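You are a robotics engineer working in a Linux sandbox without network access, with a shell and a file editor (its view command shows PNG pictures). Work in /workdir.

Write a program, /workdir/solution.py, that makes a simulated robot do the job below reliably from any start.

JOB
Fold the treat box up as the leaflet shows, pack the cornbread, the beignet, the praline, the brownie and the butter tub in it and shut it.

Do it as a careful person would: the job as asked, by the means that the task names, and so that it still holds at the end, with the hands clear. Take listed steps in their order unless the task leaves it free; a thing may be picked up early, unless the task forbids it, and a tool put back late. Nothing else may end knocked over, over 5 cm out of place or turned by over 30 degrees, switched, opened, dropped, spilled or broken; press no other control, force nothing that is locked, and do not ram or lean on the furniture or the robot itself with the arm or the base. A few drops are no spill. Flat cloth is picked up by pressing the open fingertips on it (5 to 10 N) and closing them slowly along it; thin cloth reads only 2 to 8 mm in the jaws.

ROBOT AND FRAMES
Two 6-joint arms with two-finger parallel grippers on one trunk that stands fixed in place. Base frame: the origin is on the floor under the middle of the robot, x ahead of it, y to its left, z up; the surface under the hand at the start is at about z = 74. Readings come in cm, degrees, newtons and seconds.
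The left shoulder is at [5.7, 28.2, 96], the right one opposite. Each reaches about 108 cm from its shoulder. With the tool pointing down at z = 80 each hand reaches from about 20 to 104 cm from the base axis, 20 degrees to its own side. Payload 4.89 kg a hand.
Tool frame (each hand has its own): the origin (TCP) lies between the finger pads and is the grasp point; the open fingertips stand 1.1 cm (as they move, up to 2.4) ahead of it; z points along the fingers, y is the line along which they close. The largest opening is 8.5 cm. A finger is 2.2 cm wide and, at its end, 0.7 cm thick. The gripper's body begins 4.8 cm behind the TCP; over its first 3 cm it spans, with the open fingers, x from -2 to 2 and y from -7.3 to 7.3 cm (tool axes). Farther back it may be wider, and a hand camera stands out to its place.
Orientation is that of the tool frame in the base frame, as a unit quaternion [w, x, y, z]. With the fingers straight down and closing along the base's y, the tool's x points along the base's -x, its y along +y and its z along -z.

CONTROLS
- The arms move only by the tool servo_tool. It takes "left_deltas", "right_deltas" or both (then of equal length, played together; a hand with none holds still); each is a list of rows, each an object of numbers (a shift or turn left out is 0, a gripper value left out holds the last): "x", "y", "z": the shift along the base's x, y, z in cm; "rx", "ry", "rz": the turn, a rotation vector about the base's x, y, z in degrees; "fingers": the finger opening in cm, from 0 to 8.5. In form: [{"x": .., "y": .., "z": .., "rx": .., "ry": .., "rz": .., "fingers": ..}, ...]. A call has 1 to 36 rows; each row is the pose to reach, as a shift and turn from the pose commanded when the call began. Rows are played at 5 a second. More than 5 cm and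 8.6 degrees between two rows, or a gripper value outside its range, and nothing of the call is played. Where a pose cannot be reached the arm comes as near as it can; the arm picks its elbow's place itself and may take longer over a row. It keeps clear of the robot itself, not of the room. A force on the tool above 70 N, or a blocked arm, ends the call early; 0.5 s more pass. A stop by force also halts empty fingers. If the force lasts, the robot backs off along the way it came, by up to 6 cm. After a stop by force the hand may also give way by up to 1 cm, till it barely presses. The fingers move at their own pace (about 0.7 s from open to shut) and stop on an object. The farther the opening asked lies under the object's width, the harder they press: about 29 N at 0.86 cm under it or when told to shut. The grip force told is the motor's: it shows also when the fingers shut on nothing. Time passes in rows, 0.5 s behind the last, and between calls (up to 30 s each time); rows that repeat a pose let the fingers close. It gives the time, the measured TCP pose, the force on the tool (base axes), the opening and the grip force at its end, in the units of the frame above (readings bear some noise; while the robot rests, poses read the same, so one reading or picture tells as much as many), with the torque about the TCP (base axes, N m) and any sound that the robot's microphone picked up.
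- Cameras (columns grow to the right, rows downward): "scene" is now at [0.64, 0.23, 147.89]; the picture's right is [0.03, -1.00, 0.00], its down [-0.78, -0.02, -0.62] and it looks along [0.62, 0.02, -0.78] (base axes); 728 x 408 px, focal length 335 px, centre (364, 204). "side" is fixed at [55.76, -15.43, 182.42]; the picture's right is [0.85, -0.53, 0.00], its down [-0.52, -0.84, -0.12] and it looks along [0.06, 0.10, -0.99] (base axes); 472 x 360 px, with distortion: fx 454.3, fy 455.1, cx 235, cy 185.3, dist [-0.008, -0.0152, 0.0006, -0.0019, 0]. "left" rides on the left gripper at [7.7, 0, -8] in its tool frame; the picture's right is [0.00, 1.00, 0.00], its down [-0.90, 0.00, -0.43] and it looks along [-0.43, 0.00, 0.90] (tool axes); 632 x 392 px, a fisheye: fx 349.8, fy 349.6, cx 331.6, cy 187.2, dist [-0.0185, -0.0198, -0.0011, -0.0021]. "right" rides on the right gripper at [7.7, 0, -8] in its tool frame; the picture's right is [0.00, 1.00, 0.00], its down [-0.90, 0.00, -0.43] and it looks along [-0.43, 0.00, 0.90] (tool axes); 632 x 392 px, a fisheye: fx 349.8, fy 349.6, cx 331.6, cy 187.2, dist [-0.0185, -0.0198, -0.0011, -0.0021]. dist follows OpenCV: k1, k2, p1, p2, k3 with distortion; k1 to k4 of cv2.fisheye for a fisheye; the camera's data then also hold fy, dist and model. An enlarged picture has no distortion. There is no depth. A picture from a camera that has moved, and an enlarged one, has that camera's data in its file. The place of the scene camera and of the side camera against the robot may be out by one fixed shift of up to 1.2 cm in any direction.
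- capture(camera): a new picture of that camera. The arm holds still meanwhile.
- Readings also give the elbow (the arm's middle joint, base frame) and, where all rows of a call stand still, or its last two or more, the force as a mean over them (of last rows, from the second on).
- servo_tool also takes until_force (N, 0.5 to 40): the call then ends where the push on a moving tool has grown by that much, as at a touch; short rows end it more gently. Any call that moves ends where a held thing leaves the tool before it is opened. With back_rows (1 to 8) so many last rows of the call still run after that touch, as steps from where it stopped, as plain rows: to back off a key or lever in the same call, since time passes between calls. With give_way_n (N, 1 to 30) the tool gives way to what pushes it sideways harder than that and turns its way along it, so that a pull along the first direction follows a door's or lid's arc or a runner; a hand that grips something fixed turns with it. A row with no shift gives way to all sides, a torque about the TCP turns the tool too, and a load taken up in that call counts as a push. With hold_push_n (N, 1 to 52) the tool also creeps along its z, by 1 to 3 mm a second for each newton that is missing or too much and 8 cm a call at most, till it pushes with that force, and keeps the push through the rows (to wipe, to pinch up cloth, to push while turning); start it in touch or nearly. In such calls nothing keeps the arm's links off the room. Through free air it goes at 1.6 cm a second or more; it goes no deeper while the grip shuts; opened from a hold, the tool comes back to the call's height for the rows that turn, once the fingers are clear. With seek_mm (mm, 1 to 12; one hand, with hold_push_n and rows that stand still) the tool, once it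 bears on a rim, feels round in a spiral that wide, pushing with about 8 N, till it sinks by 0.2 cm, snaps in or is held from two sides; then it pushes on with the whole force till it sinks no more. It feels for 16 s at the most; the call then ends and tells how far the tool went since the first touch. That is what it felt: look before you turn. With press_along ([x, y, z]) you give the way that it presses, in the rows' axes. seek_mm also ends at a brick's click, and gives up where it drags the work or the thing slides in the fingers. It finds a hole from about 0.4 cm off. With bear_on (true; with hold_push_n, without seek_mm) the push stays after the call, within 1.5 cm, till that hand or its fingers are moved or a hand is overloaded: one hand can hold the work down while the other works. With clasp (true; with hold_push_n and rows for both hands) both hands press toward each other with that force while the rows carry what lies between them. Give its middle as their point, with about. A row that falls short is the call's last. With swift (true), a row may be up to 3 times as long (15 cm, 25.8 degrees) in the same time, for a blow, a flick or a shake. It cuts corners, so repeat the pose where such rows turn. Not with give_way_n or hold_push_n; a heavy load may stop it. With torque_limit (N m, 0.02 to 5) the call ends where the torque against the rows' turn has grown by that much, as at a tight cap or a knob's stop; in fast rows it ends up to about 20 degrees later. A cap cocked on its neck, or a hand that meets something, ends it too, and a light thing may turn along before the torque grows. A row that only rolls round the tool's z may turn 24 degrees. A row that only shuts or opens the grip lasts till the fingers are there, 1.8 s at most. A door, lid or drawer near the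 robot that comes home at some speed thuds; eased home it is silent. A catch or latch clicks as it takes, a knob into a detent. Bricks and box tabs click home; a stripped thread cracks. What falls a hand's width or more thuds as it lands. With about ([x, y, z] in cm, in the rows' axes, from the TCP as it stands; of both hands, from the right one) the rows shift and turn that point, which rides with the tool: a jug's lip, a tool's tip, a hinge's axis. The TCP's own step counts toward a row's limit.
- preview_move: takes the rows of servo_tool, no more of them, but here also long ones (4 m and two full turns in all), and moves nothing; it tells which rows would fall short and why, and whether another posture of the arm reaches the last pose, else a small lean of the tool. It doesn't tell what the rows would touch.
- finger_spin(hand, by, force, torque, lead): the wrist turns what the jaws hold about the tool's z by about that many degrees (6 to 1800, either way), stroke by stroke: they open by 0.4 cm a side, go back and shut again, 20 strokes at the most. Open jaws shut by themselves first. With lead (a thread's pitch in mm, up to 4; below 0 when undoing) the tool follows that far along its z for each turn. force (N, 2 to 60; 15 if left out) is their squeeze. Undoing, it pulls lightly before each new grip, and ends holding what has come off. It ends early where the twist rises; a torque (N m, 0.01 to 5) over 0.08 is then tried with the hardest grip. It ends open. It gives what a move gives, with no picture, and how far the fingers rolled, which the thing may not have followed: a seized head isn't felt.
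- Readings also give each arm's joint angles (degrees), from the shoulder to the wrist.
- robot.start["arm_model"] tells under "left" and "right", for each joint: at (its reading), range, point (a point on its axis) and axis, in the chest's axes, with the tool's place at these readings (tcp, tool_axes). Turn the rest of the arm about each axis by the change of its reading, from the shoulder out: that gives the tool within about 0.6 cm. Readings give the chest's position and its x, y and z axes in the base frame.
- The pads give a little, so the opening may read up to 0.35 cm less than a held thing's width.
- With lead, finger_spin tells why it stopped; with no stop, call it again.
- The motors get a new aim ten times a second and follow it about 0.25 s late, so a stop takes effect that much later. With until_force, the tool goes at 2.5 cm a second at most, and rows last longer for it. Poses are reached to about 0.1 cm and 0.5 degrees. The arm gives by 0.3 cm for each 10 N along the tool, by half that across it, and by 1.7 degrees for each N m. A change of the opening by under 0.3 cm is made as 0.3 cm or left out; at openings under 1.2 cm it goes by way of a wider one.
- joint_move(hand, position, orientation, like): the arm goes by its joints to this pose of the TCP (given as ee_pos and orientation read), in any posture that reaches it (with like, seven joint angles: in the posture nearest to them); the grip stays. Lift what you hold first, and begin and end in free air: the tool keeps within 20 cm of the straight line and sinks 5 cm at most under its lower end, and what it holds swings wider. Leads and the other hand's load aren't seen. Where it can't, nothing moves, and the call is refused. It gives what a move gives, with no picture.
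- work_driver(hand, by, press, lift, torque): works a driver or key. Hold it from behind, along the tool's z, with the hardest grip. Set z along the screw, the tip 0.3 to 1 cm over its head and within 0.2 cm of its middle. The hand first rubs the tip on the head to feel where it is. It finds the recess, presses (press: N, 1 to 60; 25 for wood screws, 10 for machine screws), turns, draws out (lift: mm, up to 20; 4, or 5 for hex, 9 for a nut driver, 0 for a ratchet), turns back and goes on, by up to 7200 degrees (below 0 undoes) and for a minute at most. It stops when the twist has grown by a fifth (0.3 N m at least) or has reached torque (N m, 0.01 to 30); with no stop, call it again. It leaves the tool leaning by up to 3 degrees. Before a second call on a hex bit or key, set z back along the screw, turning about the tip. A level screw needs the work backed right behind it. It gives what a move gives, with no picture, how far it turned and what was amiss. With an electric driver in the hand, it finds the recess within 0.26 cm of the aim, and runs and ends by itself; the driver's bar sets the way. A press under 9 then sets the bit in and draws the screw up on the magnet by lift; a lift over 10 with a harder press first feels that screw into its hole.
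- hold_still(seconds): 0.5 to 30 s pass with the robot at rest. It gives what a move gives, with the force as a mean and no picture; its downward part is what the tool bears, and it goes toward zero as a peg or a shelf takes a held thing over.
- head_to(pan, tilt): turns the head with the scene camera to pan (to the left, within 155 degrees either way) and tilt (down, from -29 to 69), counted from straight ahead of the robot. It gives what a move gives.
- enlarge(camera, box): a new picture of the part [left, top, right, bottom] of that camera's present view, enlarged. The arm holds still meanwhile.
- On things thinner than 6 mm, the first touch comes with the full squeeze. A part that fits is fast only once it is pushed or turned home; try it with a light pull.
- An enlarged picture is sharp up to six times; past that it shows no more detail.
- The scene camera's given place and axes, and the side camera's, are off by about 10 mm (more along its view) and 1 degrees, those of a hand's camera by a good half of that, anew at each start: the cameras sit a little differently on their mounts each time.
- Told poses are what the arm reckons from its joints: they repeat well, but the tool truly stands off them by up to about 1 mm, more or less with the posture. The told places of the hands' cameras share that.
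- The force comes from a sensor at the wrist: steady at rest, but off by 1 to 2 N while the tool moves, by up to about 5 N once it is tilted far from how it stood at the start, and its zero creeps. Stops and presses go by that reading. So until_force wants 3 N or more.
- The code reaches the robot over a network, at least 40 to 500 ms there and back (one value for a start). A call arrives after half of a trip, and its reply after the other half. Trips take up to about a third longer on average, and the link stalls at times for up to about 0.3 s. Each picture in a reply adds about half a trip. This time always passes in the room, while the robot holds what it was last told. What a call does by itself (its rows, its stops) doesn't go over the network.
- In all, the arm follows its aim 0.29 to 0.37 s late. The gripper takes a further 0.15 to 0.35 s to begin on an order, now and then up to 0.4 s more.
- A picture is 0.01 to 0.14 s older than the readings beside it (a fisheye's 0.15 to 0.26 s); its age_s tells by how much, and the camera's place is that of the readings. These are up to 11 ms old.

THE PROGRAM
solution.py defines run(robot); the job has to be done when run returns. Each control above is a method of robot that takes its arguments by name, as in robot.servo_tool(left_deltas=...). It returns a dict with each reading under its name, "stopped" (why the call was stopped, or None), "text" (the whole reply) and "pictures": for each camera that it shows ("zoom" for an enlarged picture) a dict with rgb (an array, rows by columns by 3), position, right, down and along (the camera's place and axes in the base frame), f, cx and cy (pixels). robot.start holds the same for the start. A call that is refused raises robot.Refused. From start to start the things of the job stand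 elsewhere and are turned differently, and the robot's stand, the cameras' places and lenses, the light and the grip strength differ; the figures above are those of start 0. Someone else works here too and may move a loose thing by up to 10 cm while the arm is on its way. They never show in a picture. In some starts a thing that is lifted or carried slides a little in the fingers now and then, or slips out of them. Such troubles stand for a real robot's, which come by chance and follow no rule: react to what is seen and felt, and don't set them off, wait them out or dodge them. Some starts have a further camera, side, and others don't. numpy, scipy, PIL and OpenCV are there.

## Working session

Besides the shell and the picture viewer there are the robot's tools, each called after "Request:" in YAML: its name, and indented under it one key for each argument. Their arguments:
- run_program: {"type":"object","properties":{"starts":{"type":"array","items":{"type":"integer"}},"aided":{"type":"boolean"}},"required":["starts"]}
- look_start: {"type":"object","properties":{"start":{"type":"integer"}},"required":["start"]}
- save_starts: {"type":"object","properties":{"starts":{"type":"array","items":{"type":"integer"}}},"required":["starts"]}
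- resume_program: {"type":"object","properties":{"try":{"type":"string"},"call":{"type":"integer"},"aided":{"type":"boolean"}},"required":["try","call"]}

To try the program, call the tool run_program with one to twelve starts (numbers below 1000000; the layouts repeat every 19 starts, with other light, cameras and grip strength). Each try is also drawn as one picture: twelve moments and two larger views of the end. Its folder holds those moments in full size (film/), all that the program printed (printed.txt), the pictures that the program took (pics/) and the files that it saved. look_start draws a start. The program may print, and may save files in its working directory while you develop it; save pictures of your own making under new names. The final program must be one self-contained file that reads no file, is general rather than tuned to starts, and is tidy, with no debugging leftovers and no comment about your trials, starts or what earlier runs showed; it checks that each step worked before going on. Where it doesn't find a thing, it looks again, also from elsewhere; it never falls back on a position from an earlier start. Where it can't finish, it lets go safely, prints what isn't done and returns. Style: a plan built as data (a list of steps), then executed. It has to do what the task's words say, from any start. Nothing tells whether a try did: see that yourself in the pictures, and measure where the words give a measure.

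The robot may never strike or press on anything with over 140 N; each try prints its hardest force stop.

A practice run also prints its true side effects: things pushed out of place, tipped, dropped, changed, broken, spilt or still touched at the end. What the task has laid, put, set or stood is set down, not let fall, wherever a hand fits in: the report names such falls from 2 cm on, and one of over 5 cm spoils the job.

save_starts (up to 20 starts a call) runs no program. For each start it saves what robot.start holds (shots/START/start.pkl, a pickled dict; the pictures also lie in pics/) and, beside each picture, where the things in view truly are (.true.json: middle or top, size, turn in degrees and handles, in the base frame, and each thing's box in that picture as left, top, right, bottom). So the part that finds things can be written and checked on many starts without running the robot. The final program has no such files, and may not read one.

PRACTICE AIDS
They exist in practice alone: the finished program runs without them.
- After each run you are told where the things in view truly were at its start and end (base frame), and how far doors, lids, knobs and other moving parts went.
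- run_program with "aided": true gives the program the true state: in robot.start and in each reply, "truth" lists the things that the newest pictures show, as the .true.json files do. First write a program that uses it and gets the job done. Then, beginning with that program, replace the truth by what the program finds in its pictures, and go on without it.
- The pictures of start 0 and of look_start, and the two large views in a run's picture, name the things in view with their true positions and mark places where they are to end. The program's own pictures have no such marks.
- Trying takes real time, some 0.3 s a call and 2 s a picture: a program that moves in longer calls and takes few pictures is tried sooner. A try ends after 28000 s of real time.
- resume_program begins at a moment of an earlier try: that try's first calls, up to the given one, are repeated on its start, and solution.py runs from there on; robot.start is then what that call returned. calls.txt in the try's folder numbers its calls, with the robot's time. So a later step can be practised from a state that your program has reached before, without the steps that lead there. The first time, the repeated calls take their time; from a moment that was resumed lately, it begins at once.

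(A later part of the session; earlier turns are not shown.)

View /tmp/c.png

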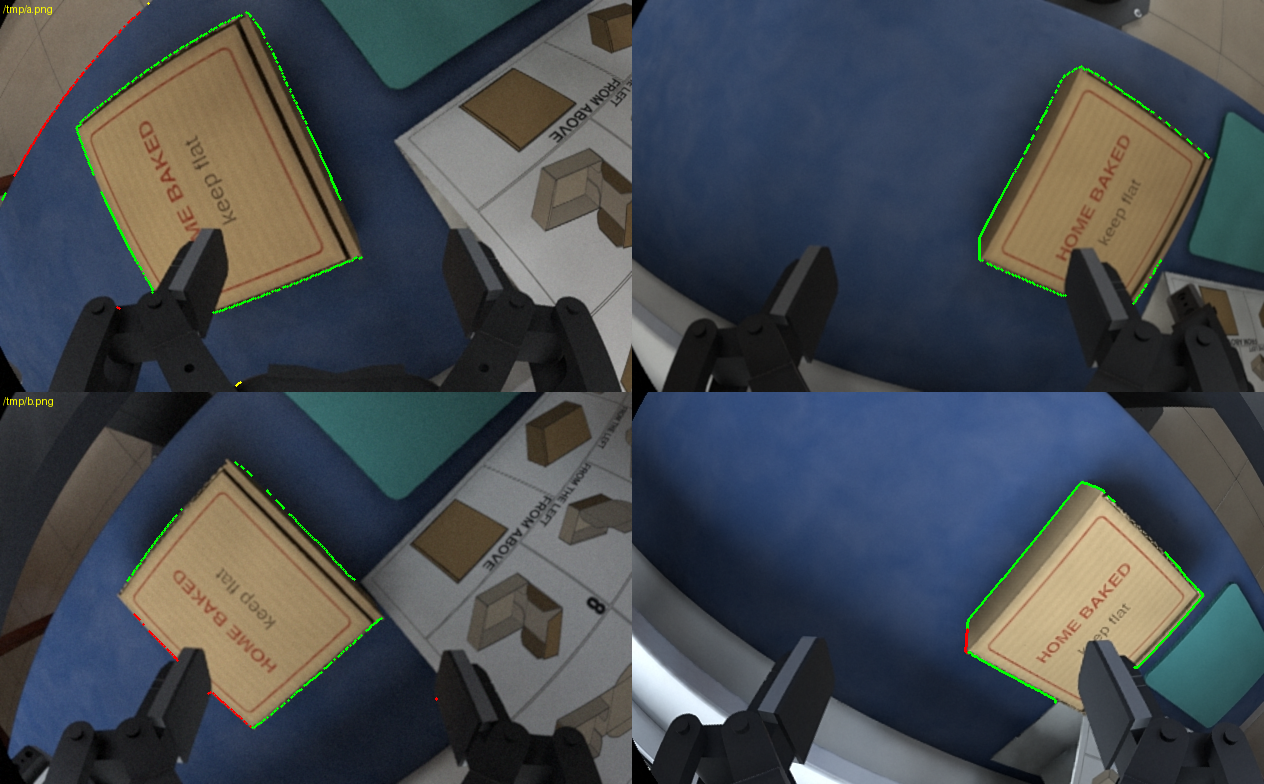

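```bash
cd /workdir; ls; ls src dev; wc -l src/*.py; cat dev/mk2.sh
```

```text
dev
pics
runs
shots
solution.py
src
start0
dev:
a_core.py
b_skills.py
b_skills_v1.py
cam.py
caps.py
data.py
dbg.py
dbg2.py
e1.py
e10.py
e2.py
e3.py
e4.py
e5.py
e6.py
e7.py
e8.py
e9.py
fake.py
fake2.py
feas.py
geo.py
iv.py
kin.py
layouts.pkl
lib0.py
map.py
meet.pkl
meet2.pkl
mk.sh
mk2.sh
mo.py
mont.py
ops0.py
p1.py
p2.py
probe.pkl
quiet.py
rect.py
src_v1
src_v2
st.py
sv.py
t.py
top.py
vt.py
x1.py
x2.py
x3.py
x4.py
x5.py
x6.py
x7.py
x8.py
x9.py

src:
a_model.py
b_arms.py
c_vision.py
d_job.py
e_steps.py
f_pack.py
g_plan.py
  208 src/a_model.py
  216 src/b_arms.py
  283 src/c_vision.py
  239 src/d_job.py
  589 src/e_steps.py
  150 src/f_pack.py
   47 src/g_plan.py
 1732 total
#!/bin/bash
# mk2.sh [extra.py|-] [run_dir state_index]
cd /workdir; cat src/[a-g]_*.py dev/dbg2.py > solution.py
if [ -n "$1" ] && [ "$1" != "-" ]; then cat $1 >> solution.py; fi
if [ -n "$2" ]; then python3 - "$2" "$3" <<'PY'
import sys,base64,glob,pickle
d=glob.glob(f'/workdir/runs/{sys.argv[1]}*')[0]; f=glob.glob(f'{d}/**/state{sys.argv[2]}.pkl',recursive=True)[0]
b=open(f,'rb').read(); print(d,'call',pickle.loads(b)[1])
open('/workdir/solution.py','a').write(f'STATE={base64.b64encode(b)!r}\n')
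PY
fi
```

```bash
cd /workdir; cat src/a_model.py src/b_arms.py
```

```text
"""Folds the flat treat box as its leaflet shows, packs the five foods in it and shuts it.

Lengths are in cm and angles in degrees. The box frame has its origin on the table under the middle
of the box's base, y toward the front wall and x across, toward the side that is farther from the robot.
"""
import re
from collections import namedtuple
from copy import copy
from itertools import chain, product

import cv2
import numpy as np
from scipy.optimize import least_squares, linear_sum_assignment
from scipy.spatial import KDTree
from scipy.spatial.distance import cdist
from scipy.spatial.transform import Rotation

HANDS = ("left", "right")
OTHER = {"left": "right", "right": "left"}
X, Y, Z = np.eye(3)
DOWN = np.diag([-1.0, 1.0, -1.0])
Pose = namedtuple("Pose", "p R w")


class Trouble(Exception):
    """A step did not work out."""


class NoWay(Trouble):
    """The arms cannot get there."""


# ---------------------------------------------------------------- geometry

def vec(*values):
    return np.array(values, float)


def unit(v):
    return np.asarray(v, float) / np.linalg.norm(v)


def sin(degrees):
    return np.sin(np.radians(degrees))


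def cos(degrees):
    return np.cos(np.radians(degrees))


def wrap(degrees, period=360):
    return (degrees + period / 2) % period - period / 2


def heading(v):
    return np.degrees(np.arctan2(v[1], v[0]))


def turned(rotvec):
    return cv2.Rodrigues(np.radians(np.asarray(rotvec, float)))[0]


def rotvec_of(R):
    return np.degrees(Rotation.from_matrix(R).as_rotvec())


def tool(camera, toward=0.0, lean=0.0):
    """Fingers down with the hand camera at one heading, then the wrist leant toward another."""
    return turned(lean * vec(-sin(toward), cos(toward), 0)) @ turned((camera + 180) * Z) @ DOWN


def tip_length(w):
    """How far the fingertips stand ahead of the TCP at opening w."""
    return np.sqrt(5.715 ** 2 - (w / 2 - 0.6) ** 2) - 3.26


class Frame:
    """A place and a heading on the table."""

    def __init__(self, origin, yaw):
        self.origin, self.yaw, self.R = vec(*origin), float(yaw), turned(yaw * Z)

    def out(self, points):
        return np.asarray(points, float) @ self.R.T + self.origin

    def into(self, points):
        return (np.asarray(points, float) - self.origin) @ self.R

    def tip(self, point, R, w=0.0, part=(0, 0, 0)):
        """The TCP pose that puts the fingertips, or a part of them in tool axes, at a point of this frame."""
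        R = self.R @ R
        return Pose(self.out(point) - R @ (vec(*part) + tip_length(w) * Z), R, w)


def moved(frame, change):
    """A frame shifted along its own x and y and turned."""
    return Frame(frame.out((change[0], change[1], 0)), frame.yaw + change[2])


def raised(pose, height):
    return Pose(pose.p + height * Z, pose.R, pose.w)


# ---------------------------------------------------------------- the box

CARD = 0.19
WALL = 5.42
Panel = namedtuple("Panel", "parent hinge out outline")


def both_halves(half):
    return half + [(-x, y) for x, y in reversed(half)]


def box_panels():
    """The panels of the flat blank, each with a point of its crease and the way it lies from there."""
    panels = {
        "base": Panel(None, (0, 0), (1, 0), both_halves([(8.6, -7.46), (8.6, 7.46)])),
        "front wall": Panel("base", (0, 7.46), (0, 1), both_halves([(8.65, 7.46), (8.65, 12.87)])),
        "wall top": Panel("front wall", (0, 12.87), (0, 1), both_halves([(8.4, 12.87), (8.4, 13.35)])),
        "inner wall": Panel("wall top", (0, 13.35), (0, 1), both_halves([(8.37, 13.35), (8.08, 18.57)])),
        "back wall": Panel("base", (0, -7.46), (0, -1), both_halves([(8.6, -12.87), (8.6, -7.46)])),
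        "lid": Panel("back wall", (0, -12.87), (0, -1), both_halves([(8.28, -27.07), (8.28, -12.87)])),
        "flap": Panel("lid", (0, -27.07), (0, -1), both_halves([(6.65, -31.67), (7.78, -27.07)])),
    }
    side = [(8.6, -7.23), (14.03, -7.23), (14.03, 7.23), (8.6, 7.23)]
    ear = [(8.85, 7.23), (13.87, 7.23), (13.87, 11.26), (12.88, 13.2), (8.85, 13.2)]
    wing = [(8.28, -13.3), (9.25, -13.46), (10.23, -14.1), (11.15, -15.14), (12.07, -16.55), (13.08, -18.4),
            (13.08, -24.65), (8.28, -26.5)]
    tab = [(3.1, 18.57), (6.39, 18.57), (6.39, 18.77), (3.1, 18.77)]
    for name, sx in (("far", 1), ("near", -1)):
        panels[f"{name} tab"] = Panel("inner wall", (0, 18.57), (0, 1), [(x * sx, y) for x, y in tab])
        panels[f"{name} side"] = Panel("base", (8.6 * sx, 0), (sx, 0), [(x * sx, y) for x, y in side])
        panels[f"{name} wing"] = Panel("lid", (8.28 * sx, -21.5), (sx, 0), [(x * sx, y) for x, y in wing])
        for end, sy in (("front", 1), ("back", -1)):
            panels[f"{name} {end} ear"] = Panel(f"{name} side", (8.6 * sx, 7.23 * sy), (0, sy),
                                                [(x * sx, y * sy) for x, y in ear])
    return panels


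PANELS = box_panels()


def folded(name, points, angles):
    """Where points of a flat panel are in the box frame, with the creases at these angles."""
    points = np.asarray(points, float)
    while name != "base":
        panel = PANELS[name]
        hinge = vec(*panel.hinge, CARD / 2)
        points = (points - hinge) @ turned(np.cross(vec(*panel.out, 0), Z) * angles.get(name, 0)).T + hinge
        name = panel.parent
    return points


def card_faces(angles):
    """Both faces of every panel, as convex polygons in the box frame."""
    faces = []
    for name, panel in PANELS.items():
        faces += np.split(folded(name, [(*corner, z) for z in (0, CARD) for corner in panel.outline], angles), 2)
    return faces


def along_outline(outline, spacing):
    corners = np.array(outline, float)
    return np.vstack([np.linspace(a, b, int(np.linalg.norm(b - a) / spacing) + 1, endpoint=False)
                      for a, b in zip(corners, np.roll(corners, -1, 0))])


def card_points(angles):
    """Points on the card that stands up from the table, for keeping clear of it."""
    points = [vec(0, 0, -50)[None]]
    for name, panel in PANELS.items():
        rim = along_outline(panel.outline, 0.7)
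        flat = np.vstack([rim, (rim[::4] + rim.mean(0)) / 2])
        spots = folded(name, np.c_[flat, np.full(len(flat), CARD / 2)], angles)
        points.append(spots[spots[:, 2] > 0.8])
    return np.vstack(points)


# ---------------------------------------------------------------- the foods and the room

# The widths are those at the bottom, the middle and the top. The look is warmth, greenness, lightness and mottle.
# The grip is the first opening to try, and the one below which a faint squeeze has to do.
# The slot is x and y in the box and the heading along which the fingers close there.
Food = namedtuple("Food", "width height squareness widths look grip slot")
FOODS = {
    "cornbread": Food(4.6, 2.3, 30, (4.6, 4.6, 4.6), (1.61, 0.30, 0.47, 0.07), (4.47, 4.41), (3.2, -4.2, 0)),
    "beignet": Food(4.7, 2.4, 3.6, (3.9, 4.8, 3.7), (0.75, 0.08, 1.0, 0.06), (4.54, 4.24), (-3.2, -4.2, 0)),
    "praline": Food(4.3, 1.8, 2.9, (3.5, 4.4, 3.0), (1.35, 0.12, 0.38, 0.15), (4.32, 3.94), (-4.75, 1.85, 90)),
    "brownie": Food(4.2, 2.1, 30, (4.15, 4.2, 4.15), (1.06, -0.04, -0.15, 0.1), (3.95, 3.89), (4.75, 1.85, 90)),
    "butter tub": Food(4.5, 2.3, 2, (3.85, 4.2, 4.6), (0.63, 0.06, 1.0, 0.18), (4.36, 4.22), (0, 1.85, 90)),
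}


def food_faces(food):
    """Level slices through a food."""
    ring = np.c_[cos(np.arange(0, 360, 15)), sin(np.arange(0, 360, 15))]
    ring /= 2 * np.linalg.norm(ring, food.squareness, axis=1, keepdims=True)
    return [np.c_[ring * np.interp(f, (0, 0.5, 1), food.widths), np.full(len(ring), f * food.height)]
            for f in np.linspace(0, 1, 7)]


# The table's frame has x inward from its front edge and y = 0 at the middle of the leaflet that leans behind it.
TABLE_HEIGHT = 74
TABLE_TOP = [vec((0, -104, 0), (0, 21.3, 0), (22.4, 21.3, 0), (22.4, -104, 0)),
             vec((22.4, -104, 0), (22.4, -21.2, 0), (45, -21.2, 0), (45, -104, 0))]
BOARD_HEIGHT = 0.8
BOARD = [vec(*((x, y, BOARD_HEIGHT) for x, y in both_halves([(8.5, -12), (8.5, 12)])))]


# ---------------------------------------------------------------- the arms

JOINT_LIMITS = vec((-165, -90, 10, -60, 15, -170), (165, 107, 158, 268, 165, 170))
# The balls that the robot keeps apart: the link that they lie on, how far along it, and their radius.
LINK_BALLS = vec(*((link, along, radius) for link, (first, last, count, radius) in enumerate((
    (4.2, 13.5, 3, 9.6), (4, 39.4, 9, 6.2), (-2.3, 11.1, 4, 7.4), (1, 39, 10, 6.2), (0, 8.5, 3, 7.2), (-3.1, 10.2, 6, 4.5),
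    (-3.3, 11, 6, 4.4))) for along in np.linspace(first, last, count)))
BODY_BALLS = [(0, 0, -7.6, 3.0), (-3.4, 0, -10.5, 2.7), (5, 0, -10.8, 2.0), (8.2, 0, -10.3, 2.6)]
FINGER_BALLS, HAND_BALLS = 6, 14


def arm_joints(hand, pose):
    """The joint angles at a pose, and where the links begin and point; None where it is out of reach."""
    mirror = vec(1, -1 if hand == "left" else 1, 1)
    shoulder = vec(6, -42, 96)
    along, across = mirror * pose.R[:, 2], mirror * pose.R[:, 0]
    wrist = mirror * pose.p - 24.21 * along
    away = np.hypot(*(wrist - shoulder)[:2])
    if away <= 14:
        return None
    q1 = np.radians(heading(wrist - shoulder)) - np.arcsin(13.4 / away)
    ahead, aside = vec(np.cos(q1), np.sin(q1), 0), vec(-np.sin(q1), np.cos(q1), 0)
    roll = np.arcsin(np.clip(-along @ aside, -0.999, 0.999))
    up = -(along + np.sin(roll) * aside)
    pitch = np.arctan2(up @ ahead, up[2])
    link = np.cos(pitch) * ahead - np.sin(pitch) * Z
    bend = wrist - 10 * link
    far, high = (bend - shoulder) @ ahead, (bend - shoulder)[2]
    fold = (far ** 2 + high ** 2 - 42.5 ** 2 - 39.2 ** 2) / (2 * 42.5 * 39.2)
    if abs(fold) > 1:
        return None
    q3 = np.arccos(fold)
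    q2 = np.arctan2(far, high) - np.arctan2(39.2 * np.sin(q3), 42.5 + 39.2 * fold)
    q6 = np.arctan2(link @ np.cross(along, across), -link @ across)
    elbow = shoulder + 0.7 * aside + 42.5 * (np.sin(q2) * ahead + np.cos(q2) * Z)
    starts = [shoulder, shoulder + 13.8 * aside, elbow + 13.1 * aside, elbow - 1.6 * aside, bend - 12.7 * aside, bend, wrist]
    ways = [aside, (elbow - shoulder - 0.7 * aside) / 42.5, -aside, (bend - 12.7 * aside - elbow) / 39.2, aside, link, along]
    return np.degrees([q1, q2, q3, q2 + q3 - pitch, roll + np.pi / 2, q6]), np.array([starts, ways]) * mirror


def arm_balls(hand, pose):
    """Balls (x, y, z, radius) that cover an arm, its fingers first, or None where it cannot take the pose."""
    found = arm_joints(hand, pose)
    if found is None or (found[0] < JOINT_LIMITS[0]).any() or (found[0] > JOINT_LIMITS[1]).any():
        return None
    half, tip = pose.w / 2, tip_length(pose.w)
    balls = [(0, s * (half + 0.45), tip - h, 1.1) for h in (1.1, 2.4, 3.7) for s in (1, -1)]
    balls += [(0, s * (half + 1.4), tip - 5.6, 1.9) for s in (1, -1)]
    balls += [(0, s * (4.5 + 0.2 * half), -6.4, 1.9) for s in (1, -1)]
    balls = vec(*balls, *BODY_BALLS)
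    balls[:, :3] = balls[:, :3] @ pose.R.T + pose.p
    starts, ways = found[1][:, LINK_BALLS[:, 0].astype(int)]
    return np.vstack([balls, np.column_stack([starts + LINK_BALLS[:, 1:2] * ways, LINK_BALLS[:, 2]])])


def hand_balls(pose):
    """Smaller balls that follow the fingers and their linkage closely, and those of the gripper's body."""
    half, tip = pose.w / 2, tip_length(pose.w)
    joint, knuckle, crank = (half + 0.77, tip - 4.45), (half + 2.57, tip - 5.1), (5.55 + 0.17 * half, -6.35 - 0.56 * half)
    balls = [(x, s * y, z, radius) for a, b, wide, radius in (
        ((half + 0.38, tip - 0.4), (half + 0.38, tip - 3.7), 0.7, 0.45), ((half + 0.9, tip - 2.4), joint, 0.8, 0.6),
        (joint, knuckle, 0.8, 0.6), (joint, (1.32, -7.75), 1.4, 0.6), (knuckle, crank, 0.6, 0.6), (crank, (3.06, -8.35), 0.6, 0.7))
        for y, z in np.linspace(a, b, 5) for x in (wide, -wide) for s in (1, -1)]
    balls = vec(*balls, *BODY_BALLS)
    return np.c_[balls[:, :3] @ pose.R.T + pose.p, balls[:, 3]]


def gap(a, b):
    """The room between two sets of balls; the second may be bare points."""
    return (cdist(a[:, :3], b[:, :3]) - a[:, 3:] - (b[:, 3] if b.shape[1] > 3 else 0)).min()


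def between(hand, a, b, step, turn):
    """Poses from a to b in even rows; the hand spins the way that its last joint allows."""
    def tilt_and_spin(pose):
        axis = np.cross(Z, -pose.R[:, 2])
        tilt = axis * np.degrees(np.arccos(np.clip(-pose.R[2, 2], -1, 1))) / max(np.linalg.norm(axis), 1e-9)
        spin = heading(-(turned(-tilt) @ pose.R)[:, 0])
        found = arm_joints(hand, pose)
        if found is not None:
            joints = (found[0][0] - found[0][5]) * (-1 if hand == "left" else 1)
            spin = joints + wrap(spin - joints)
        return tilt + spin * Z

    first, last = tilt_and_spin(a), tilt_and_spin(b)
    count = max(1, int(np.ceil(max(np.linalg.norm(b.p - a.p) / step, np.linalg.norm(last - first) / turn) - 1e-6)))

    def at(f):
        now = first + f * (last - first)
        return Pose(a.p + f * (b.p - a.p), turned(now * (1, 1, 0)) @ turned(now * Z) @ DOWN, a.w + f * (b.w - a.w))
    return at, count


def rows_through(paths, step=4.5, turn=7.8):
    """Rows that lead each hand through its poses, the hands keeping pace with each other."""
    rows = {hand: [] for hand in paths}
    for i in range(1, max(map(len, paths.values()))):
        legs = {hand: between(hand, path[min(i - 1, len(path) - 1)], path[min(i, len(path) - 1)], step, turn)
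                for hand, path in paths.items()}
        count = max(n for _, n in legs.values())
        for hand, (at, _) in legs.items():
            rows[hand] += [at(k / count) for k in range(1, count + 1)]
    return rows


def nearest_on(poses, point):
    """The pose on the line through these poses that is nearest to a point."""
    found = []
    for a, b in zip(poses, poses[1:]):
        leg = b.p - a.p
        found.append(b._replace(p=a.p + leg * np.clip((point - a.p) @ leg / max(leg @ leg, 1e-9), 0, 1)))
    return min(found, key=lambda pose: np.linalg.norm(pose.p - point))


class Room:
    """The fixed things. The table's frame has x inward from its front edge and y = 0 at the leaflet's middle."""

    def __init__(self, table):
        self.table = table

    def clearance(self, balls):
        """How far an arm is from the room and from the robot's own stand and shoulder."""
        if balls is None:
            return -20.0
        depth, along, height = self.table.into(balls[:, :3]).T
        radius = np.minimum(balls[:, 3], 6.5)

        def outside(*beyond):
            beyond = np.array(beyond)
            return np.linalg.norm(np.maximum(beyond, 0), axis=0) + np.minimum(beyond.max(0), 0) - radius

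        slope = ((22.4 - depth) * 26.5 + height * 16.6) / np.hypot(26.5, 16.6)
        gaps = [outside(39.0 - depth, height - 14.4), outside(45 - depth, -22 - along), outside(53 - depth),
                outside(slope, height - 26.7, np.abs(along) - 21.2),
                outside(depth - 21, np.abs(along + 7) - 12.5, height - 3.4)[FINGER_BALLS:],
                outside(height)[FINGER_BALLS:], outside(balls[:, 0] - 15, balls[:, 2] - 82)]
        return min(*(g.min() for g in gaps), gap(balls[:HAND_BALLS], balls[HAND_BALLS:HAND_BALLS + 5]))


class Arms:
    """Moves the two arms and keeps track of what they were told."""

    def __init__(self, robot):
        self.robot, self.reply = robot, robot.start
        self.told = {hand: self.pose(hand) for hand in HANDS}
        self.carrying, self.clicks = False, 0

    def take_in(self, reply):
        self.reply = reply
        self.clicks += sum(line.count("click") for line in reply["text"].splitlines() if "heard" in line)

    def pose(self, hand):
        w, x, y, z = self.reply[hand + "_orientation"]
        return Pose(vec(*self.reply[hand + "_ee_pos"]), Rotation.from_quat([x, y, z, w]).as_matrix(),
                    float(np.clip(self.reply[hand + "_grip_width"], 0, 8.5)))

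    def force(self, hand):
        return vec(*self.reply.get(hand + "_mean force", self.reply[hand + "_wrist_force"]))

    def squeeze(self, hand):
        return np.mean([reply[hand + "_finger_force"] for reply in (self.reply, self.wait(0.5), self.wait(0.5))])

    def take_as_told(self, hand):
        """After pressing, the pose that was told is not known exactly; in free air it is where the hand is."""
        self.told[hand] = self.pose(hand)._replace(w=self.told[hand].w)

    def play(self, rows, **asked):
        """Plays rows of poses and tells whether a touch that was asked for ended them."""
        for first in range(0, max(map(len, rows.values())), 36):
            options = dict(asked)
            chunk = {hand: poses[first:first + 36] for hand, poses in rows.items()}
            for hand, poses in chunk.items():
                told = self.told[hand]
                options[hand + "_deltas"] = [
                    dict(zip(("x", "y", "z", "rx", "ry", "rz", "fingers"),
                             map(float, np.r_[pose.p - told.p, rotvec_of(pose.R @ told.R.T), np.clip(pose.w, 0, 8.5)])))
                    for pose in poses]
            self.take_in(self.robot.servo_tool(**options))
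            text, stopped = self.reply["text"], self.reply["stopped"]
            fell_short = "out of reach" in text
            touched = bool(stopped) and "as much as was asked" in text
            for hand, poses in chunk.items():
                if touched:
                    self.told[hand] = nearest_on([self.told[hand]] + poses, self.pose(hand).p)
                elif stopped or fell_short or "hold_push_n" in options:
                    self.told[hand] = self.pose(hand)._replace(w=poses[-1].w)
                else:
                    self.told[hand] = poses[-1]
            if touched:
                return True
            if stopped and "left the tool" in stopped and not self.carrying:
                row = int(re.search(r"row (\d+)", stopped).group(1))
                return self.play({hand: poses[min(first + row, len(poses)) - 1:] for hand, poses in rows.items()}, **asked)
            if stopped or fell_short:
                raise Trouble(f"a move ended early ({stopped or 'out of reach'})")
        return False

    def move(self, hand, poses, step=4.5, turn=7.8, dwell=0, **options):
        rows = rows_through({hand: [self.told[hand]] + list(poses)}, step, turn)[hand]
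        return self.play({hand: rows + rows[-1:] * dwell}, **options)

    def lower(self, hand, pose, step, force):
        """Lowers a hand toward a pose and tells whether it met something. The force is believed only at rest."""
        idle, height = self.force(hand)[2], np.inf
        while self.move(hand, [pose], step=step, dwell=1, until_force=force):
            self.wait(0.5)
            if self.force(hand)[2] - idle > 1.5 or height - self.pose(hand).p[2] < 0.06:
                return True
            height = self.pose(hand).p[2]
        return False

    def wait(self, seconds):
        self.take_in(self.robot.hold_still(seconds=seconds))
        return self.reply
```

```bash
cd /workdir; cat src/c_vision.py
```

```text
# ---------------------------------------------------------------- seeing

COLOUR_AXES = vec((1, 0, -1), (-0.5, 1, -0.5), (1 / 3, 1 / 3, 1 / 3)).T.astype(np.float32)
LOOK_SPREAD = vec(0.15, 0.06, 0.25, 0.07)


def grown(mask, pixels):
    """A mask widened by so many pixels, or narrowed if they are below 0."""
    disc = cv2.getStructuringElement(cv2.MORPH_ELLIPSE, (2 * abs(pixels) + 1,) * 2)
    return (cv2.dilate if pixels > 0 else cv2.erode)(mask.astype(np.uint8), disc) > 0


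class Camera:
    """What is learnt about a camera: its shift and turn on its mount, and the colour that it gives the table."""

    def __init__(self, shift_doubt, turn_doubt):
        self.doubt = np.repeat([shift_doubt, turn_doubt], 3)
        self.mount = np.zeros(6)
        self.table_colour = None


class Picture:
    """A picture whose colours are told as warmth, greenness and lightness beyond those of the blue table."""

    def __init__(self, data, camera):
        self.data, self.camera = data, camera
        self.focal, self.centre = vec(data["f"], data.get("fy", data["f"])), vec(data["cx"], data["cy"])
        colour = np.log(cv2.GaussianBlur(data["rgb"].astype(np.float32), (0, 0), 0.8) + 4) @ COLOUR_AXES
        if camera.table_colour is None:
            blueness = cv2.blur(-colour[..., 0] - 3 * colour[..., 1], (9, 9))
            camera.table_colour = np.median(colour[blueness > np.percentile(blueness, 97) - 0.15], axis=0)
        self.colour = colour - camera.table_colour
        warm, green = self.colour[..., 0], self.colour[..., 1]
        self.warm = warm > 0.5
        self.blue = (warm < 0.3) & (green < 0.08)
        self.teal = (warm < 0.35) & (green > 0.18)
        self.solid = (warm > 0.35) & (self.colour[..., 2] > -0.9)
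        self.card = (warm > 0.76) & (warm < 1.25) & (green > 0.02) & (green < 0.22)

    def place(self, mount=None):
        """Where the camera truly was, and its axes."""
        mount = self.camera.mount if mount is None else mount
        axes = np.column_stack([self.data[name] for name in ("right", "down", "along")])
        return self.data["position"] + axes @ mount[:3], axes @ turned(mount[3:])

    def stretch(self, angle):
        """How far from the centre the lens puts a ray, in focal lengths for each radian that it is off the axis."""
        if self.data.get("model") == "fisheye":
            return np.polyval([*self.data["dist"][::-1], 1], angle ** 2)
        return np.tan(angle) / angle

    def sample(self, values, points):
        """The values of a map over the picture at a grid of points in the room; 0 where these are out of view."""
        eye, axes = self.place()
        local = (points - eye) @ axes
        aside = np.linalg.norm(local[..., :2], axis=-1, keepdims=True) + 1e-9
        angle = np.minimum(np.arctan2(aside, local[..., 2:]), 1.2)
        pixels = self.centre + self.focal * local[..., :2] / aside * angle * self.stretch(angle)
        return cv2.remap(values.astype(np.float32), pixels.astype(np.float32), None, cv2.INTER_LINEAR)

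    def rays(self, mask, most):
        """Directions, in the camera's axes, of the pixels of a mask."""
        pixels = np.argwhere(mask)[:, ::-1]
        offsets = (pixels[::len(pixels) // most + 1] - self.centre) / self.focal
        aside = np.linalg.norm(offsets, axis=1, keepdims=True) + 1e-9
        angle = np.arctan(aside)
        for _ in range(12):
            angle = (angle + aside / self.stretch(angle)) / 2
        return np.c_[offsets / aside * np.sin(angle), np.cos(angle)]

    def border(self, region, inside, outside, most=600):
        """Rays to the border of a region where it has the one colour just inside and the other just outside."""
        solid = grown(grown(inside, -1), 4) & grown(grown(outside, -2), 6)
        return self.rays(region & ~grown(region, -1) & solid, most)

    def on_level(self, rays, height):
        """The points where rays meet a level plane."""
        eye, axes = self.place()
        ways = rays @ axes.T
        return eye + ways * (height - eye[2]) / np.minimum(ways[:, 2:], -0.01)

    def misfit(self, rays, frame, faces, mount=None):
        """How far each ray passes outside the joint outline of convex polygons; below 0 it passes inside."""
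        eye, axes = self.place(mount)
        eye, counts = frame.into(eye), [len(face) for face in faces]
        spokes = np.vstack(faces) - eye
        firsts = np.cumsum([0] + counts[:-1])
        following = np.arange(1, len(spokes) + 1)
        following[firsts + counts - 1] = firsts
        normals = np.cross(spokes, spokes[following])
        inward = np.sum(normals * np.repeat(np.add.reduceat(spokes, firsts), counts, axis=0), axis=1)
        normals /= (np.linalg.norm(normals, axis=1) * np.where(inward > 0, -1, 1))[:, None]
        beyond = np.maximum.reduceat(normals @ (rays @ axes.T @ frame.R).T, firsts)
        return beyond.min(0) * np.linalg.norm(spokes.mean(0))


def grid(frame, reach, cell):
    """A square grid of points round a frame's origin: its columns go along x, its rows along y."""
    steps = np.arange(-round(reach / cell), round(reach / cell) + 1) * cell
    return frame.out(np.stack(np.meshgrid(steps, steps, [0]), -1)[:, :, 0])


def search(views, faces, around, reach, turns, cell=0.5, ring=2.0, allowed=None, neutral=0.0):
    """The frame near another in which the polygons cover most votes for them and are ringed by most against.

    Each view is a picture and a map of votes over it. With several, the polygons have to lie flat on the table.
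    """
    eye = around.into(views[0][0].place()[0])

    def shadow(face, turn):
        rays = face @ turned(turn * Z).T - eye
        return (eye - rays * eye[2] / rays[:, 2:])[:, :2]

    half = int((max(np.abs(shadow(face, turn)).max() for face in faces for turn in turns) + ring) / cell) + 1
    points = grid(around, reach + half * cell, cell)
    seen = np.max([picture.sample(votes, points) for picture, votes in views], axis=0) - neutral
    if allowed is not None:
        seen *= allowed(points)
    found = []
    for turn in turns:
        shape = np.zeros((2 * half + 1,) * 2, np.uint8)
        for face in faces:
            cv2.fillConvexPoly(shape, np.round(shadow(face, turn) / cell + half).astype(np.int32), 1)
        scores = cv2.matchTemplate(seen, np.float32(2.0 * shape - grown(shape, round(ring / cell))), cv2.TM_CCORR)
        _, score, _, (column, row) = cv2.minMaxLoc(scores)
        found.append((score * cell ** 2, turn, row + half, column + half))
    score, turn, row, column = max(found)
    return Frame(points[row, column], around.yaw + turn), score


def settle(misfit, start, spread, scales=(0.6, 0.2, 0.07)):
    """The values, within about their spread of the start, that leave the least misfit; stray points count little."""
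    change = np.zeros(len(start))
    for scale in scales:
        change = least_squares(lambda c: np.r_[misfit(start + c * spread), 0.1 * c], change, loss="cauchy",
                               f_scale=scale, ftol=1e-3, max_nfev=15).x
    return start + change * spread


def refine(picture, rays, faces, frame, scales=(0.6, 0.2, 0.07)):
    """The frame near this one in which the outline of the polygons meets the rays best."""
    rays = rays[np.abs(picture.misfit(rays, frame, faces)) < 4 * scales[0]]
    return moved(frame, settle(lambda change: picture.misfit(rays, moved(frame, change), faces),
                               np.zeros(3), vec(1, 1, 5), scales))


def find_table(picture):
    """Roughly where the table stands, by its blue top and the cutting board on it."""
    table, score = search([(picture, picture.blue | picture.teal & (picture.colour[..., 1] > 0.22))], TABLE_TOP,
                          Frame((35, 15, TABLE_HEIGHT), 0), 45, range(-60, 61, 3), cell=1, ring=5)
    if score < 1000:
        raise Trouble("the table is not in view")
    return table


def fit_table(pictures, table, box):
    """The table's frame by its long edges and by the leaflet on it, as any of the pictures shows them round the blank."""
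    def allowed(points):
        off_blank = (np.abs(box.into(points)[..., :2] - (0, -6.5)) > (14.5, 25.5)).any(-1)
        return off_blank & (np.abs(table.into(points)[..., 1] + 41) < 47)

    views = [(picture, 1.0 * (picture.blue | picture.teal)) for picture in pictures]
    return search(views, TABLE_TOP, table, 12, np.arange(-5, 5.1, 0.5), ring=4, allowed=allowed, neutral=0.5)[0]


def find_board(picture, table):
    board, score = search([(picture, picture.teal * 1.0 - picture.blue)], BOARD, moved(table, (12, 0, 0)), 25,
                          range(-90, 90, 4), cell=0.8)
    if score < 100:
        raise Trouble("the cutting board is not in view")
    return refine(picture, picture.border(picture.colour[..., 1] > 0.16, picture.teal, picture.blue), BOARD, board)


def find_box(picture, table, angles):
    """Roughly where the box lies on the table, with its creases at these angles."""
    faces = card_faces(angles)
    box, score = search([(picture, picture.card * 1.0 - picture.blue)], faces, moved(table, (20, -40, 0)), 30,
                        range(-180, 180, 4), cell=0.8, allowed=lambda points: np.abs(table.into(points)[..., 0] - 21) < 21)
    if score < 150:
        raise Trouble("the box is not in view")
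    return refine(picture, picture.border(picture.warm, picture.card, picture.blue), faces, box)


class Outline:
    """The card's border against the table in some pictures, near where the box is thought to be."""

    def __init__(self, pictures, table, box, angles):
        self.views = []
        for picture in pictures:
            rays = picture.border(picture.warm, picture.card, picture.blue)
            on_table = np.abs(table.into(picture.on_level(rays, TABLE_HEIGHT))[:, 0] - 20) < 18.8
            self.views.append((picture, rays[on_table & (picture.misfit(rays, box, card_faces(angles)) < 7)]))

    def misfit(self, box, angles, mounts=None):
        faces = card_faces(angles)
        return np.concatenate([picture.misfit(rays, box, faces, mounts and mounts[picture.camera])
                               for picture, rays in self.views])

    def match(self, box, angles, within=0.25):
        """The share of the border that such a box explains."""
        misfit = np.abs(self.misfit(box, angles))
        return np.sum(misfit < within) / max(np.sum(misfit < 4), 60)

    def calibrate(self, box):
        """Fits the flat blank and, with it, how each camera sits on its mount."""
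        cameras = list({picture.camera: None for picture, _ in self.views})

        def mounts(values):
            return dict(zip(cameras, values[3:].reshape(-1, 6)))

        values = settle(lambda values: self.misfit(moved(box, values), {}, mounts(values)), np.zeros(3 + 6 * len(cameras)),
                        np.concatenate([(1, 1, 2)] + [camera.doubt for camera in cameras]), (1.0, 0.3, 0.07))
        for camera, mount in mounts(values).items():
            camera.mount = mount
        return moved(box, values)

    def scan(self, box, thought, unsure):
        """The angles with each unsure crease tried all the way round; where it does not show, it is as thought."""
        def cost(name, angle):
            return np.minimum(np.abs(self.misfit(box, {**angles, name: angle})), 0.6).sum() + 0.12 * abs(angle - thought[name])

        angles = dict(thought)
        for name in unsure:
            angles[name] = min([thought[name], *range(-36 if "ear" in name else 0, 130, 4)], key=lambda angle: cost(name, angle))
        return angles

    def fit(self, box, thought, unsure):
        """The box's place and angles."""
        thought = {**dict.fromkeys(unsure, 0), **thought}
        angles = self.scan(box, thought, unsure)
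        box = moved(box, settle(lambda change: self.misfit(moved(box, change), angles), np.zeros(3), vec(1, 1, 3), (1.0, 0.3)))
        angles = self.scan(box, thought, unsure)
        values = settle(lambda values: self.misfit(moved(box, values), dict(zip(angles, values[3:]))),
                        vec(0, 0, 0, *angles.values()), vec(1, 1, 3, *[0.5] * len(angles)), (0.3, 0.08))
        return moved(box, values), dict(zip(angles, values[3:]))


def fit_food(picture, food, around, reach):
    """Where a food lies near a place, and the share of its outline that is seen there."""
    faces = food_faces(food)
    unlike = np.linalg.norm((picture.colour - food.look[:3]) / (0.45, 0.14, 0.9), axis=-1)
    votes = picture.solid * np.exp(-unlike ** 2 / 2) - 0.6 * (picture.teal | picture.blue)
    place, _ = search([(picture, votes)], faces, around, reach, range(-45, 45, 9), cell=0.2, ring=0.8)
    rays = picture.border(picture.colour[..., 0] > 0.35, picture.solid, picture.teal | picture.blue, 3000)
    place = refine(picture, rays, faces, place, (0.2, 0.07))
    seen = place.into(picture.on_level(rays[np.abs(picture.misfit(rays, place, faces)) < 0.25], place.origin[2] + 1))
    return place, len({heading(point) // 10 for point in seen}) / 36


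def find_foods(picture, names, around, allowed):
    """Where on the table these foods lie: lumps of their size are told apart by their looks."""
    cell = 0.3
    points = grid(Frame(around.out(1.8 * Z), around.yaw), 30, cell)
    apart = np.linalg.norm(grid(Frame((0, 0, 0), 0), 3.9, cell), axis=-1)
    seen = picture.sample(picture.solid * 1.0 - (picture.teal | picture.blue), points)
    scores = cv2.filter2D(seen, -1, (1.0 * (apart < 2.2) - (np.abs(apart - 3.3) < 0.4)) * cell ** 2) * allowed(points)
    lumps, looks, doubts = [], [], []
    while scores.max() > 16 and len(lumps) < 10:
        lumps.append(points[np.unravel_index(scores.argmax(), scores.shape)])
        doubts.append([max(0, 28 - scores.max()) / 5])
        scores[np.linalg.norm(points - lumps[-1], axis=-1) < 3.6] = 0
        colours = picture.sample(picture.colour, grid(Frame(lumps[-1], 0), 1.2, 0.1)).reshape(-1, 3)
        looks.append(np.r_[np.median(colours, axis=0), np.ptp(np.percentile(colours[:, 2], (10, 90))) / 2])
    if not lumps:
        return {}
    unlike = np.hypot(cdist(looks / LOOK_SPREAD, [FOODS[name].look for name in names] / LOOK_SPREAD), doubts)
    return {names[j]: lumps[i] for i, j in zip(*linear_sum_assignment(unlike ** 2)) if unlike[i, j] < 3.5}


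def find_in_box(picture, food, box, taken):
    """Where a food lies on the floor of the box, away from the places that others have taken; None if it is not there."""
    def allowed(points):
        on_floor = (np.abs(box.into(points)[..., :2]) < (8.8, 7.3)).all(-1)
        return on_floor & np.all([np.linalg.norm(points - place.origin, axis=-1) > 2.5 for place in taken], axis=0)

    floor, hue = Frame(box.out(CARD * Z), box.yaw), picture.colour[..., :2] / LOOK_SPREAD[:2]
    card = np.median(picture.sample(hue, grid(floor, 6.5, 0.5)), axis=(0, 1))
    votes = np.linalg.norm(hue - card, axis=-1) - np.linalg.norm(hue - food.look[:2] / LOOK_SPREAD[:2], axis=-1)
    place, score = search([(picture, np.clip(2 * votes, -1, 1))], food_faces(food), floor, 7, range(-45, 45, 5),
                          cell=0.15, ring=0.75, allowed=allowed)
    return place if score > 17 else None
```

```bash
cd /workdir; cat src/d_job.py
```

```text
# ---------------------------------------------------------------- choosing and reaching poses

# A way for a hand to do its part: `at` gives its poses, `poses` are samples of them, the first one in free air.
Way = namedtuple("Way", "at poses handicap")
Stance = namedtuple("Stance", "room hand work hold")
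ENOUGH = 2.0


def parked(hand):
    side = 1 if hand == "left" else -1
    return [Pose(vec(x, y * side, 108), DOWN, 8.5) for x, y in ((42, 34), (42, 48), (36, 60), (28, 40), (48, 20))]


def views(hand, point, turn=0, distances=(31, 25), slants=(0, 15, 30, 42)):
    """Poses from which a hand's camera looks at a point, the best first."""
    shoulder = heading(vec(6, 42 if hand == "left" else -42, 0) - point)
    poses = []
    for aside, slant, distance in product((0, 30, -30, 60, -60), slants, distances):
        camera = shoulder + turn + aside
        R = tool(camera, camera, slant - 15)
        eye = point + distance * vec(sin(slant) * cos(camera), sin(slant) * sin(camera), cos(slant))
        poses.append(Pose(eye - R @ vec(7.7, 0, -8), R, 8.5))
    return poses


class Job:
    """The robot at work, with what it knows of the room, the box and the foods."""

    def __init__(self, robot):
        self.robot, self.arms = robot, Arms(robot)
        self.cameras = {"scene": Camera(1.5, 1), "left": Camera(0.6, 0.6), "right": Camera(0.6, 0.6)}
        self.room = self.board = self.box = self.holder = None
        self.angles, self.angles_seen, self.foods, self.packed = {}, {}, {}, {}

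    def card(self, *shapes):
        """Points on the standing card as it is, and as it is with some creases at other angles."""
        return self.box.out(np.vstack([card_points({**self.angles, **shape}) for shape in shapes or [{}]]))

    def room_for(self, hand, poses):
        """The room that an arm has through some poses, and the balls that it fills."""
        balls = [arm_balls(hand, pose) for pose in poses]
        room = min(map(self.room.clearance, balls))
        if room < -10:
            return -20.0, None
        joints = np.array([arm_joints(hand, pose)[0] for pose in poses])
        if np.ptp(joints[:, 5]) > 250:
            return -20.0, None
        return min(room, 0.5 + np.abs(joints[:, None] - JOINT_LIMITS).min() / 3), np.vstack(balls)

    def best_hand(self, ways):
        """The hand, and the way for it, that leave the most room."""
        def score(choice):
            return min(self.room_for(choice[0], choice[1].poses)[0], 2 * ENOUGH) - choice[1].handicap

        choice = max(product(HANDS, ways), key=score)
        if score(choice) < -1:
            raise NoWay("no hand reaches the box")
        return choice

    def best_stance(self, works, holds):
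        """The working hand and the ways of both hands that leave the most room."""
        best, best_score = Stance(-20.0, None, None, None), -20.0
        for hand in HANDS:
            holders = []
            for hold in holds:
                room, balls = self.room_for(OTHER[hand], hold.poses)
                if balls is not None:
                    holders.append((min(room, ENOUGH), hold, balls))
            holders.sort(key=lambda holder: holder[1].handicap - holder[0])
            for work in works:
                room, balls = self.room_for(hand, work.poses)
                for hold_room, hold, hold_balls in holders:
                    crossed = (work.poses[1].p - hold.poses[1].p)[1] * (1 if hand == "right" else -1)
                    handicap = work.handicap + hold.handicap + max(crossed, 0) / 15
                    if min(room, hold_room) - handicap > best_score:
                        least = min(room, hold_room, gap(balls, hold_balls))
                        if least - handicap > best_score:
                            best, best_score = Stance(least, hand, work, hold), least - handicap
        return best

    def clear_pose(self, hand, poses, others):
        """The first of the poses that is well clear of all, also of the other hand at some poses; else the clearest."""
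        card = self.card()
        other = [arm_balls(OTHER[hand], pose) for pose in others]

        def room(pose):
            balls = arm_balls(hand, pose)
            if balls is None:
                return -20.0
            return min(3.5, self.room.clearance(balls), gap(balls, card), *(gap(balls, b) for b in other if b is not None))
        return max(poses, key=room)

    def route_room(self, starts, rows, card, needed=-10.0):
        """The least room along rows of poses, a hand with none staying at its start."""
        balls = {hand: arm_balls(hand, starts[hand]) for hand in HANDS}
        least = np.inf
        for poses in zip(*rows.values()):
            for hand, pose in zip(rows, poses):
                balls[hand] = arm_balls(hand, pose)
                least = min(least, self.room.clearance(balls[hand]))
                if least < needed:
                    return least
                least = min(least, gap(balls[hand][:HAND_BALLS], card))
            if all(b is not None for b in balls.values()):
                least = min(least, gap(*balls.values()))
        return least

    def route(self, starts, goals):
        """Rows that take one or both hands to poses in free air by a way that is clear."""
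        card = self.card()

        def ways(hand):
            a, b = starts[hand], goals[hand]
            outward = vec(0, 12 if hand == "left" else -12, 0)
            yield [a, b, b, b]
            for lift, shift in ((5, 0), (5, 1), (14, 0), (14, 1), (24, 0), (24, 1.7)):
                top = min(max(a.p[2], b.p[2]) + lift, 118)
                yield [a, *(end._replace(p=vec(*end.p[:2], top) + shift * outward) for end in (a, b)), b]
            yield [a, raised(a, 6), parked(hand)[0]._replace(w=a.w), raised(b, 6), b]

        def schedules(paths):
            yield paths
            for first in HANDS if len(paths) == 2 else ():
                early, late = paths[first], paths[OTHER[first]]
                yield {first: early[:-1] + early[-2:-1] * (len(late) - 2) + early[-1:],
                       OTHER[first]: late[:1] * (len(early) - 2) + late}

        def detours():
            dice = np.random.default_rng(0)
            for _ in range(300):
                paths = {}
                for hand, b in goals.items():
                    a = starts[hand]
                    vias = [end._replace(p=vec(*(end.p[:2] + dice.normal(0, 14, 2)), dice.uniform(92, 120))) for end in (a, b)]
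                    paths[hand] = [a, raised(a, dice.uniform(0, 8)), *vias, raised(b, dice.uniform(0, 8)), b]
                yield from schedules(paths)

        def length(paths):
            return sum(np.linalg.norm(b.p - a.p) * (1 + 0.1 * len(path)) for path in paths.values() for a, b in zip(path, path[1:]))

        at_ends = min(self.route_room(starts, {hand: [poses[hand]] for hand in goals}, card) for poses in (starts, goals))
        needed = np.clip(at_ends - 0.3, -1.5, 1.0)
        choices = [dict(zip(goals, paths)) for paths in product(*map(ways, goals))]
        for paths in chain(sorted((paths for choice in choices for paths in schedules(choice)), key=length), detours()):
            rows = rows_through(paths)
            if self.route_room(starts, rows, card, needed) >= needed:
                return rows
        raise NoWay("no clear way for the arms")

    def travel(self, **goals):
        self.arms.play(self.route(self.arms.told, goals))

    def travel_alone(self, hand, poses):
        """Takes a hand to the first of some poses, and the other hand out of the way of all of them."""
        other = OTHER[hand]
        self.travel(**{hand: poses[0], other: self.clear_pose(other, parked(other), poses)})

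    def touch_down(self, hand, pose):
        """Lowers a hand till it touches the card, which is due at this pose."""
        if self.arms.lower(hand, raised(pose, 1), 0.5, 5):
            raise Trouble("something stands in the hand's way")
        if not self.arms.move(hand, [raised(pose, -0.7)], step=0.3, until_force=4):
            raise Trouble("the hand found nothing to press on")

    def hold_down(self, hand, pose, force=20):
        self.holder = hand
        self.touch_down(hand, pose)
        self.arms.move(hand, [self.arms.told[hand]], dwell=3, hold_push_n=force, press_along=[0, 0, -1], bear_on=True)
        return self.arms.pose(hand).p[2] - pose.p[2]

    def let_go(self):
        """Lifts the holding hand off the card."""
        hand, self.holder = self.holder, None
        if hand:
            self.lift_hands([hand])

    def lift_hands(self, hands):
        self.arms.play({hand: [raised(self.arms.told[hand], up) for up in (1, 2, 4, 6, 8, 8)] for hand in hands})
        for hand in hands:
            self.arms.take_as_told(hand)

    def back_off(self):
        """Opens any grip and takes the hands off the work, the holding one last, or else both together."""
        arms = self.arms
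        low = [hand for hand in HANDS if arms.pose(hand).p[2] < TABLE_HEIGHT + 20]
        try:
            for hand in low:
                pose = arms.told[hand]
                if hand != self.holder:
                    if arms.pose(hand).w > 0.15 and arms.reply[hand + "_finger_force"] > 1:
                        pose = pose._replace(w=min(arms.pose(hand).w + 1.5, 8.5))
                        arms.move(hand, [pose], dwell=3)
                    arms.move(hand, [pose._replace(p=pose.p - 8 * pose.R[:, 2])], step=2, dwell=1)
                    arms.take_as_told(hand)
            self.let_go()
        except Trouble:
            self.holder = None
            self.lift_hands(low)

    # ------------------------------------------------------------ looking

    def picture(self, camera):
        return Picture(self.robot.capture(camera=camera)["pictures"][camera], self.cameras[camera])

    def look(self, **choices):
        """Pictures of the named hands, each from the first of its poses that is clear; another hand is parked."""
        goals = {}
        for hand in [*choices, *(hand for hand in HANDS if hand not in choices)]:
            goals[hand] = self.clear_pose(hand, choices.get(hand, []) + parked(hand), list(goals.values()))
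        self.travel(**goals)
        self.arms.wait(0.5)
        return [self.picture(hand) for hand in choices]

    def inspect(self, unsure=()):
        """Looks at the box with both hands for its place and angles. If it is gone, the head camera looks for it."""
        self.let_go()
        fits = []
        for lost in (False, True):
            if lost:
                self.look()
                self.box, unsure = find_box(self.picture("scene"), self.room.table, self.angles), [*self.angles, *unsure]
            pictures = self.look(left=views("left", self.box.out((0, 10, 0))), right=views("right", self.box.out((0, -14, 0))))
            for thought in (self.angles, self.angles_seen):
                outline = Outline(pictures, self.room.table, self.box, thought)
                box, angles = outline.fit(self.box, thought, unsure)
                fits.append((outline.match(box, angles), box, angles))
                match, box, angles = max(fits, key=lambda fit: fit[0])
                if match > (0.7 if lost else 0.85):
                    self.box, self.angles, self.angles_seen = box, angles, dict(angles)
                    return
        raise Trouble("the box is not seen clearly")

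    def confirm_box(self):
        """Makes sure that the box has not been moved while the hands came."""
        outline = Outline([self.picture(hand) for hand in HANDS], self.room.table, self.box, self.angles)
        if outline.match(self.box, self.angles, 0.6) < 0.5 and np.sum(np.abs(outline.misfit(self.box, self.angles)) < 4) > 60:
            raise Trouble("the box has moved")
```

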